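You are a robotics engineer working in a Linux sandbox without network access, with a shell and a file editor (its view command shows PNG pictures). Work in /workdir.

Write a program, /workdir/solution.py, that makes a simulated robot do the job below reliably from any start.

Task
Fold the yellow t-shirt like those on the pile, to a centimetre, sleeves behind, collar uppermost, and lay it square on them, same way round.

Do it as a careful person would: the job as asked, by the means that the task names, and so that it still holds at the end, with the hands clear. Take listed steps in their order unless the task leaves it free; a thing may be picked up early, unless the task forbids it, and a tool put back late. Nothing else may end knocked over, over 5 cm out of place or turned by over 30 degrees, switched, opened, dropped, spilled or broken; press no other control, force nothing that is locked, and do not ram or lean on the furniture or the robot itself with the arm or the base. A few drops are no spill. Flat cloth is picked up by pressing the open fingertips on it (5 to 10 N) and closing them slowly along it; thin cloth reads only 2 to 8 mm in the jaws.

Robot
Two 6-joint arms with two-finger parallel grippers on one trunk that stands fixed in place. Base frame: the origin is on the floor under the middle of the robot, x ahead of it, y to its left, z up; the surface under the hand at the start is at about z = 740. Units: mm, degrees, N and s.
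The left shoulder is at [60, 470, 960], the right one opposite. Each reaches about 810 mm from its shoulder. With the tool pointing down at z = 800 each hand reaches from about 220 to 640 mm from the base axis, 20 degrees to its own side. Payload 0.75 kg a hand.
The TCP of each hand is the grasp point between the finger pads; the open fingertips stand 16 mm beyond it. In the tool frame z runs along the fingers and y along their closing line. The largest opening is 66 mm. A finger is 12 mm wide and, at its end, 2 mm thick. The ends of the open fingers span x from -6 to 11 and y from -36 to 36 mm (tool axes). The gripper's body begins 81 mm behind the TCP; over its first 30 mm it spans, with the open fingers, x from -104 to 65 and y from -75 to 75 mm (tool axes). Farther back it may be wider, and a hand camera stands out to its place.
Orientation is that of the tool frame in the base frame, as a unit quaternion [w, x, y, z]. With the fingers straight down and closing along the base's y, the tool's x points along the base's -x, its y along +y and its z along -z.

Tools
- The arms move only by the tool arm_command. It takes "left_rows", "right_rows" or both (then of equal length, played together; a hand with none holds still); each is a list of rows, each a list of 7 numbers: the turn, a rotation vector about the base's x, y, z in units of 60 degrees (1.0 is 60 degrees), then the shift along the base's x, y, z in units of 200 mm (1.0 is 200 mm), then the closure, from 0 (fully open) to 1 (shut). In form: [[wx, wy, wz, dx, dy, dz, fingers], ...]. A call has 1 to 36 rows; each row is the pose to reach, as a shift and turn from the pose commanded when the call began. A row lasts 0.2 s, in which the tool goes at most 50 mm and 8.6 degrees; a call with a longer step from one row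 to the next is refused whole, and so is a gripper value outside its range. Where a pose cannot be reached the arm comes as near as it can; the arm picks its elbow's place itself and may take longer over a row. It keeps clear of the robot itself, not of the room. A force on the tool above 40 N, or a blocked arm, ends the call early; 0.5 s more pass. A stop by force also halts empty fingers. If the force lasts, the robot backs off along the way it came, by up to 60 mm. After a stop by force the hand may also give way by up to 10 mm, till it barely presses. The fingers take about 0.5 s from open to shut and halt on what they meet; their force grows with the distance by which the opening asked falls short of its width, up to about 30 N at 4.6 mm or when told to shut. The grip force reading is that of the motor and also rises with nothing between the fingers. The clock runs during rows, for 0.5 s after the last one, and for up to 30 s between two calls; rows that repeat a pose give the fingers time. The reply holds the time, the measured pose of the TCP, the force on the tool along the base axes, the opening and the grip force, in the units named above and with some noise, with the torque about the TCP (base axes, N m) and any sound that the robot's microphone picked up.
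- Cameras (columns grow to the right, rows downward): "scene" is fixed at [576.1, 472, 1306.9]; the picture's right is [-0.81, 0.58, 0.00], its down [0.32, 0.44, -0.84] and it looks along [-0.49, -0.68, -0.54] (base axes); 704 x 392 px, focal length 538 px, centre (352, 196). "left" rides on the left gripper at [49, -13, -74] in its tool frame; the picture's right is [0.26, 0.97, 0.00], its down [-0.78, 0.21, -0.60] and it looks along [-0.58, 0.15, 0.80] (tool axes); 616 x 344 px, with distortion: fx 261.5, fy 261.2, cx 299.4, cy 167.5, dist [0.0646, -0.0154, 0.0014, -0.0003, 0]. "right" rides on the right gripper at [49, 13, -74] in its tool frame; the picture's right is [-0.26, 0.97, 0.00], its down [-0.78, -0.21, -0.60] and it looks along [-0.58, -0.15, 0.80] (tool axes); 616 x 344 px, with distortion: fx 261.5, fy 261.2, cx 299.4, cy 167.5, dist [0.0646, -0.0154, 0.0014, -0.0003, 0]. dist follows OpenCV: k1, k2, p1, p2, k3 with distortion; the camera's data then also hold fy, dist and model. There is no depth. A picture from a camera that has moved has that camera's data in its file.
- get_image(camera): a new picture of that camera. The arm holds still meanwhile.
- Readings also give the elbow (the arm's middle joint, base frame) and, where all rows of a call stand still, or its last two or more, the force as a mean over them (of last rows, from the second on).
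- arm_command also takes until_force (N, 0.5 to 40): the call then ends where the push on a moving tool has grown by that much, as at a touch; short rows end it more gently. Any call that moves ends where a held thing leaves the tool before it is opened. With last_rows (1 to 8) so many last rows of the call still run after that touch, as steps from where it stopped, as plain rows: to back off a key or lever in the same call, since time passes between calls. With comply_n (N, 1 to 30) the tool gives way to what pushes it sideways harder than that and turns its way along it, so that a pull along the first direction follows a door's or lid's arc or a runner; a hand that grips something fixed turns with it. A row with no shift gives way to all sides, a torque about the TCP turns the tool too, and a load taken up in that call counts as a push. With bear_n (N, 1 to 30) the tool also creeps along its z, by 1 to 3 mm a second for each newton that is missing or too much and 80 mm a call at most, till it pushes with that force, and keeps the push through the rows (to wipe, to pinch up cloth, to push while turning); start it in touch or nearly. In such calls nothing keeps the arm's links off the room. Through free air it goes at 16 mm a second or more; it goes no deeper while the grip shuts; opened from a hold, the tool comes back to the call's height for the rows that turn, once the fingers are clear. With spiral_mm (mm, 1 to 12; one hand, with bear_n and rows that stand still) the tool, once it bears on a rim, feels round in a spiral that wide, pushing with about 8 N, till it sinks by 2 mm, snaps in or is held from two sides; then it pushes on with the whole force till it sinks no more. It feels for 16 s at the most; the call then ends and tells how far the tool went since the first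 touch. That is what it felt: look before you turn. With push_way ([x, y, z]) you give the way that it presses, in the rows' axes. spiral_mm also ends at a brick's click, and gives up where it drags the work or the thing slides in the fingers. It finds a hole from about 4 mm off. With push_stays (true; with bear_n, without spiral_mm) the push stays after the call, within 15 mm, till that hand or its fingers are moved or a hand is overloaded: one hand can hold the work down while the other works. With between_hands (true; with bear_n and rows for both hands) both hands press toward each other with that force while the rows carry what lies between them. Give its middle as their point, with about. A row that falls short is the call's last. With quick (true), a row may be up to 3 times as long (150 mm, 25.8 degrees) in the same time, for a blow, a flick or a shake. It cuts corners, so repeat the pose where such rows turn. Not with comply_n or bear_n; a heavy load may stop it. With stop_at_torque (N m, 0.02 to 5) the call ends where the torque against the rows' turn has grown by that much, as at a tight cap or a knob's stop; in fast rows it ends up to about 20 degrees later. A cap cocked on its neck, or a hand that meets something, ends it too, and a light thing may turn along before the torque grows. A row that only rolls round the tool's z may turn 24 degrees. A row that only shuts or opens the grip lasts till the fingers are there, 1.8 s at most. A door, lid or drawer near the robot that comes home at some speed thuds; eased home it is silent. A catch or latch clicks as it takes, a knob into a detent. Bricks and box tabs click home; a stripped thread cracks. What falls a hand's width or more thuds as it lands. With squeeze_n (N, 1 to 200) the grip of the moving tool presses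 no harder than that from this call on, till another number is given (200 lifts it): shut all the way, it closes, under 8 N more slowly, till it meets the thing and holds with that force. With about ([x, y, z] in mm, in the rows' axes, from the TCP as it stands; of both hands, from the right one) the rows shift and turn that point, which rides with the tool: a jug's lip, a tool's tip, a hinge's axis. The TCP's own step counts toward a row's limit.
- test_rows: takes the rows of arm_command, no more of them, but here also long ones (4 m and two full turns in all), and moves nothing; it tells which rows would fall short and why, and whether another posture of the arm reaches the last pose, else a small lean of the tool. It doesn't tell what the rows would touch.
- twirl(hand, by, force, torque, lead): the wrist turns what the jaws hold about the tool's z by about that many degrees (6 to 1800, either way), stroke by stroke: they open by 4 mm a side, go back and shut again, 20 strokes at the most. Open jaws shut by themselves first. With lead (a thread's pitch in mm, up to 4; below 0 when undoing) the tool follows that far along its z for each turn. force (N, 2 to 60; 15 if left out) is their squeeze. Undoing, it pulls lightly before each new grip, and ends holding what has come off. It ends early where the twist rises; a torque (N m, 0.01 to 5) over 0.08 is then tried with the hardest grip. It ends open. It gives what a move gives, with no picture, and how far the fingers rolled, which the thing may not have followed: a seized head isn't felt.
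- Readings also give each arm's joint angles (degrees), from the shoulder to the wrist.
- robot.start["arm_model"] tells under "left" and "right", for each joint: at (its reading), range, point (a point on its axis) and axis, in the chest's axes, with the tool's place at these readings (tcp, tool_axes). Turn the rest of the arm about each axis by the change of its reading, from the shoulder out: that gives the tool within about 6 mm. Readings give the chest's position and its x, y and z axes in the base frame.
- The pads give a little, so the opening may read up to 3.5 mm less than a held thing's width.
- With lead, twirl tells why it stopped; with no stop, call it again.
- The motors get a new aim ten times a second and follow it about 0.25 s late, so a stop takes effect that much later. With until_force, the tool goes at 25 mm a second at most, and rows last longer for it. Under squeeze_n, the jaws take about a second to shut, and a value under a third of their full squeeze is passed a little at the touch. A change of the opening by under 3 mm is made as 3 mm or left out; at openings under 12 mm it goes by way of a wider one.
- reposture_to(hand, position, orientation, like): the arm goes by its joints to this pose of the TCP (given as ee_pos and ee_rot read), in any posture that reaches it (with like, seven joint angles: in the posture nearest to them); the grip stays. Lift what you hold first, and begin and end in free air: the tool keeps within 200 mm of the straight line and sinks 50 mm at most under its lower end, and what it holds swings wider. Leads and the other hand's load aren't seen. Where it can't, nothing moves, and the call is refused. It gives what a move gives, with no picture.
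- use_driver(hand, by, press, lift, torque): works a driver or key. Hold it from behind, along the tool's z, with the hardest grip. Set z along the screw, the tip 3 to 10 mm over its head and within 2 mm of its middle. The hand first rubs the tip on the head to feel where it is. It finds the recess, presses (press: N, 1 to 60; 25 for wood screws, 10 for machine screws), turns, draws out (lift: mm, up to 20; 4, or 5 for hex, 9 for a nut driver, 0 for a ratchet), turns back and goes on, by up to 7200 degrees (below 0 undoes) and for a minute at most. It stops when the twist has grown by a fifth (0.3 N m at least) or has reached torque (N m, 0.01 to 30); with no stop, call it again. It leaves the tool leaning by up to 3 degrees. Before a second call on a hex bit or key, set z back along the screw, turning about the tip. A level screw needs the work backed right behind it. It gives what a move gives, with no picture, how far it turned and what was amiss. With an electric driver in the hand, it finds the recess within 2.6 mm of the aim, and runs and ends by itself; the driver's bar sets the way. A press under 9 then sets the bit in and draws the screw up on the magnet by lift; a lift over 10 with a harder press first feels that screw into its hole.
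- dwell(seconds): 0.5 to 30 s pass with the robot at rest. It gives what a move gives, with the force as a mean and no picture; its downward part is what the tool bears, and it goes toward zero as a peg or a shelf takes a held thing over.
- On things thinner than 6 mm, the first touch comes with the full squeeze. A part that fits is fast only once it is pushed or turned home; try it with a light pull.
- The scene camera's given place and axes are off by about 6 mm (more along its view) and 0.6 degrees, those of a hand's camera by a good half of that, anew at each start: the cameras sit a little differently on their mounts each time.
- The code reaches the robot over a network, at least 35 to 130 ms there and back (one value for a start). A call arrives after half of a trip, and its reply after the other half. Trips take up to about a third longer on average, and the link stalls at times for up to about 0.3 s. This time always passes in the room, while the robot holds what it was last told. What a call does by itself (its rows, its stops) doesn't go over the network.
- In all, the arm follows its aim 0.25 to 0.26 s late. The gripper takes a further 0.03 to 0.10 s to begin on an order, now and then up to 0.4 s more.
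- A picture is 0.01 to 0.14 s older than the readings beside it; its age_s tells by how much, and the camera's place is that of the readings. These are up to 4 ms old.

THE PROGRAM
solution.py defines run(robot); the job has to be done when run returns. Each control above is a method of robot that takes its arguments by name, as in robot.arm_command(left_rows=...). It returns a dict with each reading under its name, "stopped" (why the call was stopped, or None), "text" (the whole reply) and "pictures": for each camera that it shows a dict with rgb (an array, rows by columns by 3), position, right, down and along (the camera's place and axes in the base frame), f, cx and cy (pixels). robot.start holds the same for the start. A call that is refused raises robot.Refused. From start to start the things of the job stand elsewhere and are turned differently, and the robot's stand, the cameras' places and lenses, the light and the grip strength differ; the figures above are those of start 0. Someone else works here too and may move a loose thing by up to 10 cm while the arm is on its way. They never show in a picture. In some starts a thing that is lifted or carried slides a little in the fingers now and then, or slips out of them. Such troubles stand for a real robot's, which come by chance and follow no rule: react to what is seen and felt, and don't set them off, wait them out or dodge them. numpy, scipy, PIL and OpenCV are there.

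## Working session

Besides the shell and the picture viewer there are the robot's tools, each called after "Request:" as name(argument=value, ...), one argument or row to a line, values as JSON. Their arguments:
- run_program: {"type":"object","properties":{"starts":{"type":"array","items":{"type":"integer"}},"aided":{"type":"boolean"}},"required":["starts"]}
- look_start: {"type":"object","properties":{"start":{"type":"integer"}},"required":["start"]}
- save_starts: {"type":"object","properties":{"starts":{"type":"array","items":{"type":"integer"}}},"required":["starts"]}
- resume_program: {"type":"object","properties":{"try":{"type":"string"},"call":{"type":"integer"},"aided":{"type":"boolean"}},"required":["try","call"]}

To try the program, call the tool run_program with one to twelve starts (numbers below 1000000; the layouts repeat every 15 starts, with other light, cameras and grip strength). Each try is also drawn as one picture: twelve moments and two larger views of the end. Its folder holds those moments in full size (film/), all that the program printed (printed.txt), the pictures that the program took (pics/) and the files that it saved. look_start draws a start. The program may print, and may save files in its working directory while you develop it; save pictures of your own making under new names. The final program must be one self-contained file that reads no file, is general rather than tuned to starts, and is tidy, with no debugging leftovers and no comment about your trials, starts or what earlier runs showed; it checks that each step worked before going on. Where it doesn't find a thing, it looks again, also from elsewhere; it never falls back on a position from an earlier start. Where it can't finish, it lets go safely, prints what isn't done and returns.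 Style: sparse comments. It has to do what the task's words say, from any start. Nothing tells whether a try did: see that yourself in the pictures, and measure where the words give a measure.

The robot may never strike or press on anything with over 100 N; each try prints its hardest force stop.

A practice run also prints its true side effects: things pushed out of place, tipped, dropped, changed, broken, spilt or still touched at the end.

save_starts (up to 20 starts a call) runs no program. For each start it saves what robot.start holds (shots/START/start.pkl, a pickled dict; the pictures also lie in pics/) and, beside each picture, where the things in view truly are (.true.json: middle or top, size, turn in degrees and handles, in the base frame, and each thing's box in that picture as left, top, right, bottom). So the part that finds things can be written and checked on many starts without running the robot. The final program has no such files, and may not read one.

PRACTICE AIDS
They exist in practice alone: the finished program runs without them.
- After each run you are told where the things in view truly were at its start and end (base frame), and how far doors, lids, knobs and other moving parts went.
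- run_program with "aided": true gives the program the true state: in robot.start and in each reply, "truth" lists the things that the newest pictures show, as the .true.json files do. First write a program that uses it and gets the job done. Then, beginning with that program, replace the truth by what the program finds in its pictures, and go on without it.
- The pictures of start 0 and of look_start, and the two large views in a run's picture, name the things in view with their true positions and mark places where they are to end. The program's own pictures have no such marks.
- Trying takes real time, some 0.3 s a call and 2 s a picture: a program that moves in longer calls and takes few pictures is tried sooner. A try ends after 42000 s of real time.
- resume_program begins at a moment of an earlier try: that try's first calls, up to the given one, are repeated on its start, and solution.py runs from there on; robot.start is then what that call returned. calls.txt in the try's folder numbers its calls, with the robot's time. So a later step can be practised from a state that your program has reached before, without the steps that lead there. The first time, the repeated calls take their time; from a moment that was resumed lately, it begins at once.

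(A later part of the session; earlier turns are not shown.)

```bash
cd /workdir; cat dev/shape.py dev/prim.py
```

```text
class Colours:
    """What the pixels of a view show, judged against the bare table's colour."""

    def __init__(self, view):
        rgb = blur(view.rgb, 0.6) + 4
        light = rgb.mean(-1)
        bare = (light > 0.7 * np.percentile(light, 90)) & (np.ptp(np.log(rgb), axis=-1) < 0.45)
        self.rgb = rgb / np.percentile(rgb[bare], 60, axis=0)
        r, g, b = np.moveaxis(self.rgb, -1, 0)
        self.yellow = np.log(np.maximum(r, g) / b)
        soft = blur(self.rgb, 1.0)
        robot = (soft.max(-1) < 0.45) & (np.ptp(soft, axis=-1) < 0.09)
        robot = cv2.morphologyEx(np.uint8(robot), cv2.MORPH_OPEN, np.ones((5, 5)))
        self.clear = cv2.erode(np.float32(1 - robot), np.ones((9, 9)), borderValue=0)


def carve(views, grid, height, signal):
    """The least that any view shows of signal over each cell; nan where none sees the cell."""
    points = grid.points(height)
    least = np.full(grid.shape, np.nan, np.float32)
    for view in views:
        value, clear = np.moveaxis(view.warp(np.dstack([signal(view.colours), view.colours.clear]), points), -1, 0)
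        least = np.fmin(least, np.where((clear > 0.99) & (view.steepness(points) > 0.5), value, np.nan))
    return least


class Frame:
    """Axes on the table: the first along angle, the second to its left."""

    def __init__(self, origin, angle):
        self.origin, self.angle = np.array(origin, float), angle
        self.axes = np.array([heading(angle), heading(angle + 90)])

    def __call__(self, local):
        return self.origin + np.asarray(local, float) @ self.axes

    def local(self, xy):
        return (np.asarray(xy, float) - self.origin) @ self.axes.T


class Shape:
    """The largest patch of a map."""

    def __init__(self, grid, inside, unseen):
        nearest = ndimage.distance_transform_edt(unseen, return_distances=False, return_indices=True)
        labels, count = ndimage.label(ndimage.binary_opening(inside[tuple(nearest)], iterations=2))
        sizes = np.bincount(labels[~unseen], minlength=count + 1)[1:]
        if not count or sizes.max() * grid.step ** 2 < 3000:
            raise Trouble("a thing is not in sight")
        self.grid, self.mask = grid, ndimage.binary_fill_holes(labels == 1 + sizes.argmax())
        self.area, self.middle = self.mask.sum() * grid.step ** 2, grid.xy[self.mask].mean(0)
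        self.field = grid.step * np.where(self.mask, ndimage.distance_transform_edt(self.mask) - 0.5,
                                          0.5 - ndimage.distance_transform_edt(~self.mask))
        rim = max(cv2.findContours(np.uint8(self.mask), cv2.RETR_EXTERNAL, cv2.CHAIN_APPROX_NONE)[0], key=len)
        self.rim = grid.place(rim[:, 0, ::-1])
        self.unseen = np.mean(unseen[rim[:, 0, 1], rim[:, 0, 0]])

    def depth(self, xy):
        """How far inside the outline the points lie."""
        return self.grid.sample(self.field, xy, -99)

    def extent(self, frame, starts, way):
        """How far the outline lies along the frame's direction way from each start."""
        steps = np.arange(0, 450, 0.5)
        inside = self.depth(frame(np.array(starts, float)[:, None] + steps[:, None] * way)) > 0
        return steps[np.argmin(inside, 1)]

    def fit(self, points, frame, give=3.0):
        """The frame near the given one that puts points on the outline, and their distances from it."""
        def gaps(p):
            return self.depth(Frame(p[:2], p[2])(points))
        best = optimize.least_squares(gaps, [*frame.origin, frame.angle], loss="soft_l1", f_scale=give,
                                      diff_step=None, x_scale=[1, 1, 0.3]).x
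        return Frame(best[:2], best[2]), gaps(best)


def trace(corners, step=8.0):
    """Points along a polyline and along its mirror image."""
    corners = np.array(corners, float)
    half = np.vstack([np.linspace(a, b, max(2, int(np.linalg.norm(b - a) / step)))
                      for a, b in zip(corners, corners[1:])])
    return np.vstack([half, half * [1, -1]])


def find_shirt(views, height=4.0):
    grid = Grid((130, -560), (830, 620), 2.0)
    yellow = carve(views, grid, height, lambda c: c.yellow)
    return Shape(grid, yellow > 0.6, np.isnan(yellow))


def upright(arm, tip, across, lean=0.0, room=12.0):
    """A reachable tool pose whose fingertips are level and close along the heading across."""
    out = bearing(tip - arm.shoulder)
    yaw = out + wrap(2 * (across + 90 - out)) / 2
    for deg in np.arange(lean, 48, 2.0):
        if arm.room(tip, tool(yaw, deg)) >= room:
            return tool(yaw, deg)
    return arm.reachable(tip, tool(yaw, 30 * np.cos(np.radians(yaw - out))), room)


class Grip:
    """A pinch at the cloth's edge. The inner finger stands at spot while the outer one sweeps inward to it."""

    def __init__(self, arm, spot, inward, gap=36.0, lean=0.0, dip=1.0):
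        self.arm, self.spot, self.angle, self.gap = arm, np.array(spot, float), inward, gap
        self.R = turn(-dip * np.append(heading(inward + 90), 0)) @ upright(arm, at(spot, 0), inward, lean)

    def tip(self, opening, height):
        """Where the hand is when its lower fingertip is at that height."""
        lowest = abs(self.R[2, 1]) * opening / 2 + 6 * abs(self.R[2, 0])
        return at(self.spot - heading(self.angle) * opening / 2, height + lowest)


def pinch(rig, grips, rows=3, hover=100.0):
    travel(rig, {h: (g.tip(g.gap, hover), g.R, 1 - g.gap / JAW) for h, g in grips.items()})
    rig.follow({h: [(g.tip(g.gap, 45),)] for h, g in grips.items()}, 30)
    rig.take_up_error(grips)
    sag = {h: np.clip(rig.goal[h][0][2] - rig.tip(h)[2], -8, 8) for h in grips}
    rig.follow({h: [(g.tip(g.gap, z + sag[h] / 2),) for z in (18, 4, -5, -5)] for h, g in grips.items()})
    paths = {}
    for h, g in grips.items():
        low = -5 + sag[h] / 2 + np.clip((rig.force(h)[2] - 9) / 2.5, -3, 8)
        paths[h] = [(g.tip(opening, low), turn([0, 0, 0.6 * (-1) ** i]) @ g.R, 1 - opening / JAW)
                    for i, opening in enumerate(np.linspace(g.gap, 0, rows + 1)[1:])]
        paths[h] += [(g.tip(0, z), g.R) for z in (low + 1, low + 3, low + 11, 28)]
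    done = rig.follow(paths)
    for h in grips:
        rig.trim[h] = np.zeros(3)
    return done


def arc(start, end, rise, land, R0, R1, count=8):
    """Waypoints of half an ellipse over the table."""
    spin = turn_between(R0, R1)
    return [(at(start + (end - start) * (1 - np.cos(a)) / 2, 28 + (land - 28) * a / np.pi + rise * np.sin(a)),
             turn(a / np.pi * spin) @ R0) for a in np.linspace(0, np.pi, count + 2)[1:-1]]


def let_go(end, height, way, R, brush=1.0):
    """Waypoints that open the jaws and stroke the pinched cloth down along way."""
    steps = ((0, 0, 1), (6, 0, 0.8), (13, 0, 0.6), (13 + 10 * brush, 1, 0.6), (13 + 24 * brush, 6, 0.6),
             (13 + 28 * brush, 45, 0.6), (13 + 28 * brush, 90, 0.6))
    return [(at(end + ahead * way, height + up), R, closure) for ahead, up, closure in steps]


def peer(hand, target, yaw, tilt=10.0, distance=350.0):
    """The open hand's pose that shows target between its fingers, from tilt off the vertical."""
    R = tool(yaw, tilt - 29) @ turn([0, 0, 15 * SIDE[hand]])
    sight = unit(R @ [-49, 13 * SIDE[hand], 90])
    return target - distance * sight, R, 0


def look(rig, poses):
    travel(rig, poses)
    return [rig.view(h) for h in poses]


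def survey(rig, F, middle=190, both=True):
    """Views of the work from both sides, then from above its near end."""
    views = look(rig, {h: peer(h, at(F((middle, SIDE[h] * 40)), 0), F.angle - 90 * SIDE[h], 24, 370) for h in HANDS})
    if both:
        near = "left" if F((50, 0))[1] > -20 else "right"
        far = HANDS[near == "left"]
        views += look(rig, {near: peer(near, at(F((100, 0)), 0), F.angle, 8, 340),
                            far: peer(far, at(F((130, SIDE[far] * 170)), 0), F.angle - 60 * SIDE[far], 28, 380)})
    return views


def travel(rig, goals, speed=45.0):
    """Goes through free air, rolling each wrist the way round that its limits allow."""
    def roll(arm, tip, R):
        return wrap(bearing(R[:, 1]) - 90 - bearing(tip - arm.shoulder))

    paths = {}
    for h, (tip, R, *closure) in goals.items():
        arm, (tip0, R0) = rig.arms[h], rig.goal[h]
        middle = (tip + tip0) / 2
        middle[2] = max(tip[2], tip0[2])
        Q = turn(turn_between(R0, R) / 2) @ R0
        if abs(roll(arm, tip, R) - roll(arm, tip0, R0)) > 130:
            Q = tool(bearing(middle - arm.shoulder) + (roll(arm, tip, R) + roll(arm, tip0, R0)) / 2)
        paths[h] = [(middle, Q, *closure), (tip, R)]
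    return rig.follow(paths, speed)
```

```bash
cd /workdir; cat dev/push.py dev/dbg.py dev/e9.py
```

```text
HALF = np.array([99.5, 90.0])
GYRATION = 72.0


def spin(deg):
    return np.exp(1j * np.radians(deg))


def pairs(z):
    return np.stack([np.real(z), np.imag(z)], -1)


@functools.cache
def strokes():
    """Straight strokes of a fingertip against the pile, in the pile's axes, with the shift and turn they give."""
    side, offset, slant, length = np.array(list(itertools.product(
        range(0, 360, 90), range(-66, 67, 22), range(-40, 41, 10), (20, 32, 48, 70, 95, 125))), float).T
    touch = spin(side) * (1j * offset - np.where(side % 180, HALF[1], HALF[0]))
    stroke = spin(side + slant) * length
    shift, angle, sticks = 0j, 0.0, True
    for _ in range(8):
        lever = touch * spin(angle)
        twist = np.imag(lever.conj() * stroke / 8) / (GYRATION ** 2 + abs(lever) ** 2)
        step = stroke / 8 - 1j * twist * lever
        sticks &= abs(np.angle(step / spin(side + angle), deg=True)) < 26
        shift, angle = shift + step, angle + np.degrees(twist)
    return [a[sticks] for a in (touch, stroke, side + angle / 2, shift, angle)]


def push_tilt(arm, tip, facing):
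    """The tilt along the pushed side that brings tip into reach; nan where none will do."""
    wrist = (tip - complex(*arm.shoulder[:2])) / spin(facing) - arm.length * np.sin(np.radians(PUSH_LEAN))
    lack = np.maximum(abs(wrist.imag) - np.sqrt(np.maximum(575 ** 2 - wrist.real ** 2, 0)), 0) / arm.length
    possible = (lack < 0.5) & (abs(wrist.real) < 575) & (abs(wrist) > 200) & (abs(np.angle(wrist, deg=True)) < 150)
    return np.where(possible, np.degrees(np.arcsin(np.minimum(lack, 1))) * np.sign(wrist.imag), np.nan)


PUSH_LEAN = 21.0


def plan_push(arms, pile, miss, clearance):
    """The first of a few strokes that bring miss(place, angle) to zero: hand, start, end, facing."""
    touch, stroke, facing, shift, angle = strokes()
    rim = np.array([a * HALF[0] + 1j * b * HALF[1] for a in (-1, -0.5, 0, 0.5, 1) for b in (-1, -0.5, 0, 0.5, 1)
                    if 1 in (abs(a), abs(b))])
    place, turned, cost, first = np.array([complex(*pile.origin)]), np.array([pile.angle]), np.zeros(1), None
    least = min(8, clearance(pairs(place + rim * spin(turned))).min() - 2)
    best = (miss(place, turned)[0] * 12, None)
    for depth in range(4):
        place, turned, cost = place[:, None], turned[:, None], cost[:, None]
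        start, way, face = place + touch * spin(turned), stroke * spin(turned), turned + facing
        back = start - 25 * spin(face)
        tilts = np.array([np.maximum(*(abs(push_tilt(arms[h], p, face)) for p in (back, start + way))) for h in HANDS])
        tilts = np.where(np.isnan(tilts), 1e4, tilts)
        cost = cost + 60 + 0.2 * abs(stroke) + 0.6 * abs(angle) + tilts.min(0)
        cost[(clearance(pairs(back)) < 22) | (clearance(pairs(start + way)) < 22) | (back.real < 275)] = 1e4
        before = place, turned
        place, turned = place + shift * spin(turned), turned + angle
        score = cost + 1.5 * miss(place, turned)
        i, j = np.unravel_index(np.argsort(score, None)[:4000], score.shape)
        free = cost[i, j] < 1e4
        for u in (0.5, 1):
            outline = (before[0][i, 0] + u * shift[j] * spin(before[1][i, 0]))[:, None]
            free &= clearance(pairs(outline + rim * spin(before[1][i, 0] + u * angle[j])[:, None])).min(1) > least
        i, j = i[free], j[free]
        if not len(i):
            break
        if first is None:
            first = np.array([(HANDS[tilts[:, 0, k].argmin()], start[0, k], start[0, k] + way[0, k], face[0, k])
                              for k in j], object)
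        else:
            first = first[i]
        place, turned, cost = place[i, j], turned[i, j], cost[i, j]
        total = cost + 12 * miss(place, turned)
        if total.min() < best[0]:
            best = total.min(), first[total.argmin()]
        keep = np.sort(np.unique(np.round([place.real / 16, place.imag / 16, turned / 6]), axis=1, return_index=True)[1])[:80]
        place, turned, cost, first = place[keep], turned[keep], cost[keep], first[keep]
    return best[1]


def push(rig, hand, start, end, facing):
    """Strokes the lowest shirt of the pile with the shut fingers."""
    arm, normal = rig.arms[hand], heading(facing)
    tilt = max((float(push_tilt(arm, p, facing)) for p in (start - 25 * spin(facing), end)), key=abs)
    R = turn(np.append(normal, 0) * tilt) @ tool(facing, PUSH_LEAN)
    start, end = pairs(start), pairs(end) + 2 * normal
    travel(rig, {hand: (at(start - 26 * normal, 130), R, 1)})
    rig.follow({hand: [(at(start - 24 * normal, 30),)]})
    rig.take_up_error([hand])
    rig.trim[hand][2] = np.clip(30 + TABLE - rig.tip(hand)[2], -10, 15)
    rig.follow({hand: [(at(start - 22 * normal, 13),), (at(start - 4 * normal, 13),), (at(end, 13),), (None,)]}, 16)
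    rig.follow({hand: [(at(end - 24 * normal, 16),), (at(end - 32 * normal, 140),)]})
    rig.trim[hand] = np.zeros(3)

import time, pickle, os, zlib

def note(*a):
    with open("notes.txt", "a") as f: print(*a, file=f)

class Spy:
    """Development wrapper: logs every call."""
    def __init__(s, robot):
        s.r = robot; s.start = robot.start; s.Refused = robot.Refused
        s.log = [dict(robot.start, tag="start")]; s.n = 0; s.rig = None; s.t0 = time.time()
    def __getattr__(s, name):
        def call(**kw):
            t = time.time(); rep = getattr(s.r, name)(**kw); s.n += 1
            d = dict(rep, tag=name, args=kw, n=s.n); s.log.append(d)
            if name == "arm_command":
                g = s.rig
                hs = [h for h in HANDS if h + "_rows" in kw]
                line = ""
                for h in hs:
                    R = Rotation.from_quat(np.roll(rep[h + "_ee_rot"], -1)).as_matrix()
                    tip = np.array(rep[h + "_ee_pos"]) + TIP * R[:, 2]
                    line += " | %s %s e%s F%s o%.1f" % (h[0], np.round(tip).astype(int), np.round(tip - g.told[h][0]).astype(int) if g else "", np.round(rep[h + "_contact_force"]).astype(int), rep[h + "_opening"])
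                note("[%d] t=%.1f r=%.0f rows=%d%s" % (s.n, rep["t"], time.time() - t, len(kw[hs[0] + "_rows"]), line))
                if rep["stopped"]: print("  [%d] STOPPED" % s.n, rep["stopped"][:110]); note("   STOPPED " + rep["stopped"])
                for l in rep["text"].split("\n"):
                    if l and not (l.startswith(("left_", "right_", "chest", "t:")) or "joints allow" in l or "stops so far" in l or l == rep["stopped"]): note("   !! " + l)
            return rep
        return call
    def truth(s, name="yellow"):
        for d in s.log[::-1]:
            for t in d.get("truth") or []:
                if name in t["name"]: return t
    def show(s):
        t = s.truth()
        if t: note("   truth " + str({k: (np.array(v).astype(int).tolist() if k != "lies_open" else v) for k, v in t.items() if k in ("own_corners", "neck", "top_z", "lies_open")}))
    def save(s):
        pickle.dump(s.log, open("log.pkl", "wb")); pickle.dump(s.rig.errors, open("cal.pkl", "wb"))
        print("real time %.0f" % (time.time() - s.t0))

CENTRES = {0:(336,7),1:(391,152),2:(317,79),3:(419,7),4:(433,-40),5:(381,-4),6:(433,173),7:(352,-69),8:(403,-7),9:(350,28),10:(425,-96),11:(390,34),12:(314,-13),13:(367,-86),14:(343,-44)}
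def which():
    import re
    return int(re.search(r"start(\d+)", os.getcwd()).group(1))

def heap_frame(t):
    A = np.array([[245, 19], [291, -60], [357, -94], [338, 115], [425, -61]], float)
    B = np.array(t["own_corners"] + [t["neck"]])[:, :2]
    a, b = (A - A.mean(0)) @ [1, 1j], (B - B.mean(0)) @ [1, 1j]
    ang = np.degrees(np.angle((b * a.conj()).sum()))
    R = turn([0, 0, ang])[:2, :2]
    return (lambda p: R @ (np.array(p, float) - A.mean(0)) + B.mean(0)), ang

def run(robot):
    spy = Spy(robot)
    rig = Rig(spy); spy.rig = rig
    try:
        go(rig, spy, which())
    finally:
        spy.save()

BASKETS = {0:(565,305),1:(625,430),2:(560,440),3:(550,290),4:(610,250),5:(555,320),6:(645,440),7:(570,270),8:(550,320),9:(575,385),10:(575,190),11:(610,250),12:(550,310),13:(585,270),14:(600,255)}
def true_pile(spy):
    for d in spy.log[::-1]:
        T = sorted([t for t in d.get("truth") or [] if "folded" in t["name"]], key=lambda t: -t["centre"][2])
        if T:
            note("   pile", [(*map(int, t["centre"]), int(wrap(t["yaw"] + 90))) for t in T])
            return Frame(T[0]["centre"][:2], wrap(T[0]["yaw"] + 90))

def true_clearance(k, shirt=None):
    g = Grid((100, -700), (900, 700), 4.0); b = BASKETS[k % 15]
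    m = (g.xy[..., 0] < 176) | ((g.xy[..., 0] > b[0]) & (g.xy[..., 1] > b[1]))
    if shirt: m |= shirt.depth(g.xy) > 0
    f = 4 * (ndimage.distance_transform_edt(~m) - ndimage.distance_transform_edt(m))
    return lambda xy: g.sample(f, xy)

def shift_pile(rig, spy, pile, miss, clearance):
    for n in range(6):
        if miss(complex(*pile.origin), pile.angle) < 8: break
        s = plan_push(rig.arms, pile, miss, clearance)
        if s is None: note("no push"); break
        note("push", s[0], np.round(s[1]), np.round(s[2]), round(s[3]))
        other = HANDS[s[0] == "left"]
        if SIDE[other] * rig.tip(other)[1] < 300: travel(rig, {other: (at((330, SIDE[other] * 380), 300), tool(-SIDE[other] * 20))})
        push(rig, *s)
        c = pairs(s[2]) + 90 * heading(s[3])
        look(rig, {"right": peer("right", at(c, 60), 20, 12, 300)})
        pile = true_pile(spy)
    return pile

FLAT = np.vstack([trace([(12, 0), (10, 25), (0, 47), (40, 115)]), trace([(190, 143), (370, 144)]), trace([(384, 120), (384, 0)])])

def start_up(rig, spy, heap, pile):
    views = look(rig, {"left": (at((270, 330), 340), tool(0, -20), 0), "right": (at((280, -330), 340), tool(0, -20), 0)}) + [rig.view("scene")]
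    views += look(rig, {"left": (at((480, 330), 280), tool(-100, -15), 0), "right": peer("right", at(pile, 60), 90, 25, 300)})
    views += look(rig, {"left": peer("left", at(heap, 20), -10, 5, 250), "right": peer("right", at(pile, 60), 0, 0, 260)})
    views += look(rig, {"left": peer("left", at(heap, 20), -90, 35, 280), "right": peer("right", at(heap, 20), 90, 35, 280)})
    errors, n = calibrate(views, rig.errors); note("cal", n)
    rig.adopt(errors)
    return views

def settle(rig, paths):
    rig.take_up_error(paths)
    done = rig.follow(paths)
    for h in paths: rig.trim[h] = np.zeros(3)
    return done

def fold_side(rig, F, shirt, own, V, land):
    s = SIDE[own]; cross = HANDS[own == "left"]
    rim = F.local(shirt.rim) * [1, s]
    corner = rim[np.argmax(rim @ heading(120))]
    w = min(corner[1] - 22, V["wmax"]); u = corner[0] + 25 - shirt.extent(F, [(corner[0] + 25, s * w)], [-1, 0])[0] + 22
    e = shirt.extent(F, [(355, 0)], [0, s])[0]; l = 200 + shirt.extent(F, [(200, s * (e - 25))], [1, 0])[0]
    spots = {cross: (u, w, 32), own: (l - V["hem_in"], e - 19, 90)}
    note("side", own, corner, spots)
    grips, arcs, lays = {}, {}, {}
    for h, (u, w, d) in spots.items():
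        g = grips[h] = Grip(rig.arms[h], F((u, s * w)), F.angle - s * d, 38)
        w1 = 2 * 90 - w + (V["slack"] if h == own else 6); end = F((u, s * w1)); way = F.angle - s * (180 - d)
        spun = turn([0, 0, -s * (180 - 2 * d)]) @ g.R
        R = upright(g.arm, at(end, 20), way) if h == own else tool(bearing(spun[:, 1]) - 90, 10)
        z = 14 if h == own else land
        arcs[h] = arc(g.spot, end, max(V["rise"] * (w - w1) / 2 - 20, 8), z + 4, g.R, R, 7)
        lays[h] = let_go(end, z, heading(way), R, V["brush"])
    if not pinch(rig, grips, 3, 120): return False
    rig.follow(arcs, 35)
    rig.view("scene")
    return settle(rig, lays)

def fold_one(rig, F, spots, land):
    grips = {h: Grip(rig.arms[h], F((u, SIDE[h] * w)), F.angle - SIDE[h] * (90 + a), 38) for h, (u, w, a, u1, w1) in spots.items()}
    if not pinch(rig, grips, 3, 120): return False
    for i, (h, (u, w, a, u1, w1)) in enumerate(spots.items()):
        s = SIDE[h]; end = F((u1, s * w1)); g = grips[h]
        R = upright(g.arm, at(end, 20), F.angle - s * (90 - a))
        rig.follow({h: arc(g.spot, end, max(0.38 * (w - w1) - 20, 8), land + 4 * i + 4, g.R, R)}, 35)
        settle(rig, {h: let_go(end, land + 4 * i, -s * F.axes[1], R, 0.6) + [(at(end + s * 150 * F.axes[1], 200),)]})

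def widths(shirt, F):
    W = [shirt.extent(F, [(u, 0) for u in (45, 100, 160, 220, 290, 360)], [0, s]) for s in (1, -1)]
    note("widths", *W); return np.array(W)

def fold_half(rig, F, shirt, V):
    grips, ends, R1 = {}, {}, {}
    for h in HANDS:
        s = SIDE[h]; w = shirt.extent(F, [(50, 0)], [0, s])[0]
        c = np.array([44, s * (w - 19)])
        grips[h] = Grip(rig.arms[h], F(c), F.angle - s * V["hd"], 46, 10, 3)
        ends[h] = F((412 - c[0], c[1]))
        R1[h] = upright(rig.arms[h], at(ends[h], 25), F.angle + s * 45)
    if not pinch(rig, grips, 3, 120): return
    rig.follow({h: arc(g.spot, ends[h], V["hrise"], 32, g.R, R1[h]) for h, g in grips.items()}, 35)
    settle(rig, {h: let_go(ends[h], 20, heading(F.angle + SIDE[h] * 45), R1[h], 0.2) for h in HANDS})

def packet_frame(shirt, F):
    G = Frame(shirt.middle, F.angle)
    near = shirt.extent(G, [(0, w) for w in (-55, 0, 55)], [-1, 0]); far = shirt.extent(G, [(0, w) for w in (-45, 0, 45)], [1, 0])
    sides = [shirt.extent(G, [(u, 0) for u in (-70, 0, 50)], [0, s]) for s in (1, -1)]
    note("packet", G.origin.round(), near, far, *sides)
    return G, near, sides

def transfer(rig, F, shirt, pile, V):
    G, near, sides = packet_frame(shirt, F)
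    mid = (sides[0] - sides[1]).mean() / 2; w = V["w"]
    grips = {h: Grip(rig.arms[h], G((V["deep"] - shirt.extent(G, [(0, mid + SIDE[h] * w)], [-1, 0])[0], mid + SIDE[h] * w)), G.angle, V["deep"] + 18, 22, 3) for h in HANDS}
    if not pinch(rig, grips, 3, 130): return
    e = V["deep"] - HALF[0]
    R1 = {h: tool(pile.angle - SIDE[h] * 90, 22) for h in HANDS}
    P = lambda h, u, z: at(pile((u, SIDE[h] * w)), z)
    rig.follow({h: [(at(g.spot, 60),), (at(g.spot - 10 * G.axes[0], V["high"]),), (P(h, 75, V["high"]), R1[h]), (P(h, e + 45, 108),), (P(h, e + 6, 61 + 24),)] for h, g in grips.items()}, 28)
    rig.view("scene")
    settle(rig, {h: let_go(pile((e, SIDE[h] * w)), 61 + 16, -pile.axes[0], R1[h], V["tbrush"]) for h in HANDS})

def go(rig, spy, k):
    base = dict(away=1, two=1, wmax=180, hem_in=18, slack=4, rise=0.75, brush=0.5, hd=45, hrise=100, w=66, deep=24, high=125, tbrush=0.2)
    V = dict(base, **{30: {}, 33: dict(slack=-6, hrise=70, high=105), 34: dict(away=0, slack=0, deep=18), 35: dict(two=0, hd=30), 37: dict(rise=0.95, brush=1, w=74),
                      38: dict(away=0, two=0, hrise=70), 39: dict(hem_in=40, slack=0, tbrush=0.8), 40: dict(wmax=160, slack=-6, hrise=130), 41: dict(away=0, rise=0.55, slack=-6, w=74),
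                      43: dict(two=0, slack=-6, deep=18), 44: dict(brush=0, hd=60), 31: dict(slack=0, deep=30)}[k])
    note({a: b for a, b in V.items() if base[a] != b}); lay = k % 15
    t = spy.truth(); ref = pickle.load(open("/workdir/tmp/piles.pkl", "rb"))[lay]
    home = pile = Frame(ref[:2], ref[2])
    views = start_up(rig, spy, np.array(t["centre"][:2]), pile.origin)
    shirt = find_shirt(views[-4:], 10)
    yw = min(0, BASKETS[lay][1] - 215)
    top = lambda p, t: np.imag(p) + 90 * abs(np.cos(np.radians(t))) + 100 * abs(np.sin(np.radians(t)))
    aside = lambda p, t: np.maximum(top(p, t) + 232 - yw, 0) + 0.4 * np.maximum(np.real(p) - max(home.origin[0], 440) - 15, 0)
    pile = shift_pile(rig, spy, pile, aside, true_clearance(k, shirt))
    yc = max(yw, top(complex(*pile.origin), pile.angle) + 232)
    Hf, ang = heap_frame(spy.truth())
    grips = {"left": Grip(rig.arms["left"], Hf((316, 97)), ang + 20, 40, 10), "right": Grip(rig.arms["right"], Hf((372, -84)), ang, 62, 12)}
    for g in grips.values(): g.tip = (lambda g: lambda o, z: at(g.spot, z + 1))(g)
    pinch(rig, grips, 4, 140)
    m = (grips["left"].spot + grips["right"].spot) / 2
    Q = {"left": tool(-90, 25), "right": tool(90, 25)}
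    x1 = min(580, BASKETS[lay][0] - 45) if yc + 260 > BASKETS[lay][1] else 580
    xs = (300, x1 - 320, x1 - 295, x1 - 55, x1) if V["away"] else (520, 610, 580, 350, 295)
    ok = rig.follow({h: [(at(m + [0, SIDE[h] * 120], 150), Q[h]), (at((xs[0], yc + SIDE[h] * 175), 330),), (at((xs[1], yc + SIDE[h] * 188), 315),), (None,), (at((xs[2], yc + SIDE[h] * 188), 268),),
                         (at((xs[3], yc + SIDE[h] * 190), 60),), (at((xs[4], yc + SIDE[h] * 190), 20),), (None, None, 0.6), (at((xs[4], yc + SIDE[h] * 205), 24), None, 0.4), (at((xs[4], yc + SIDE[h] * 215), 110),)] for h in HANDS})
    shirt = find_shirt(survey(rig, Frame((200, yc), 0), 230)); spy.show()
    if not ok: print("S1 lost"); return
    pile = shift_pile(rig, spy, pile, aside, true_clearance(k, shirt))
    # S2
    a = 180 if V["away"] else 0
    E = Frame(shirt.middle, a)
    hem = shirt.extent(E, [(0, w) for w in (-110, -55, 0, 55, 110)], [1, 0])
    E, gaps = shirt.fit(np.vstack([trace([(-130, 144), (-15, 144)]), trace([(0, 130), (0, 0)])]), Frame(E((np.median(hem), 0)), a))
    note("flopped", E.origin, E.angle, np.abs(gaps).mean())
    if np.abs(gaps).mean() > 8: print("not open"); return
    grips = {}
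    for h in HANDS:
        s = SIDE[h] * (-1 if V["away"] else 1); c = np.array([-50, s * 94.]); d = unit([1, s])
        c = c + d * (shirt.extent(E, [c], d)[0] - 24)
        grips[h] = Grip(rig.arms[h], E(c), E.angle + 180 + s * 45, 40, 10 * V["away"])
    pinch(rig, grips, 3, 140)
    w = np.linalg.norm(grips["left"].spot - grips["right"].spot) / 2 - 2
    W = Frame((238, yw), 0); m = (grips["left"].spot + grips["right"].spot) / 2
    Q = {h: tool(-SIDE[h] * 70, 10) for h in HANDS}
    ends = {h: W((368, SIDE[h] * w)) for h in HANDS}
    Rr = {h: upright(rig.arms[h], at(ends[h], 10), W.angle + SIDE[h] * 45) for h in HANDS}
    ok = rig.follow({h: [(at(m + [60 if V["away"] else -80, SIDE[h] * w], 220), Q[h]), (at(W((90, SIDE[h] * w)), 425),), (at(W((-12, SIDE[h] * w)), 425),), (None,), (None,), (at(W((-5, SIDE[h] * w)), 375),),
                         (at(W((305, SIDE[h] * w)), 60), Rr[h]), (at(ends[h], 16),)] for h in HANDS}, 42)
    if not ok:
        rig.follow({h: [(None, None, 0.4)] for h in HANDS}); survey(rig, W); print("S2 lost"); return
    rig.follow({h: let_go(ends[h], 14, heading(W.angle + SIDE[h] * 45), Rr[h], 0.2) for h in HANDS})
    shirt = find_shirt(survey(rig, W)); spy.show()
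    F, gaps = shirt.fit(FLAT, W); note("flat", F.origin, F.angle, np.abs(gaps).mean())
    if np.abs(gaps).mean() > 8: print("not flat"); return
    if V["two"]:
        for i, h in enumerate(HANDS):
            fold_side(rig, F, shirt, h, V, 16 + 6 * i)
            shirt = find_shirt(survey(rig, F), 6); spy.show(); W2 = widths(shirt, F)
    else:
        spots = {}
        for h in HANDS:
            e = shirt.extent(F, [(u, 0) for u in np.arange(90, 146, 5.)], [0, SIDE[h]])
            spots[h] = (118, e[6] - 22, 20, 118, 208 - e[6]) if e.max() > 203 else (115, e[5] - 22, 0, 115, 208 - e[5])
        fold_one(rig, F, spots, 18)
        shirt = find_shirt(survey(rig, F), 6); spy.show(); W2 = widths(shirt, F)
        spots = {}
        for i, h in enumerate(HANDS):
            e = shirt.extent(F, [(335, 0)], [0, SIDE[h]])[0]; l = 200 + shirt.extent(F, [(200, SIDE[h] * 75)], [1, 0])[0]
            if e > 108: spots[h] = (l - 35, e - 19, 0, l - 28, 55 + V["slack"])
        if spots: fold_one(rig, F, spots, 14)
        shirt = find_shirt(survey(rig, F), 6); spy.show(); W2 = widths(shirt, F)
    if W2.max() > 125: print("no strip"); return
    fold_half(rig, F, shirt, V)
    shirt = find_shirt(survey(rig, F, 300, False), 14); spy.show()
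    G, near, sides = packet_frame(shirt, F)
    right = complex(*G((-near[0], -66))); centre = complex(*G.origin)
    def load(p, t):
        gap = np.real((right - p) / spin(t)) - HALF[0]; off = np.imag((centre - p) / spin(t))
        return 2 * np.maximum(62 - gap, 0) + np.maximum(gap - 100, 0) + np.maximum(abs(off - 25) - 25, 0) + 3 * np.maximum(abs(t - 26) - 10, 0)
    pile = shift_pile(rig, spy, pile, load, true_clearance(k, shirt))
    note("TRANSFER", load(complex(*pile.origin), pile.angle))
    transfer(rig, F, shirt, pile, V)
    look(rig, {"right": peer("right", at(pile.origin, 70), pile.angle + 90, 25, 330), "left": peer("left", at(pile.origin, 70), pile.angle - 90, 35, 330)})
    rig.view("scene"); spy.show(); pile = true_pile(spy)
    back = lambda p, t: np.maximum(np.hypot(abs(p - complex(*home.origin)), 1.5 * (t - home.angle)) - 14, 0)
    pile = shift_pile(rig, spy, pile, back, true_clearance(k))
    spy.show()
```

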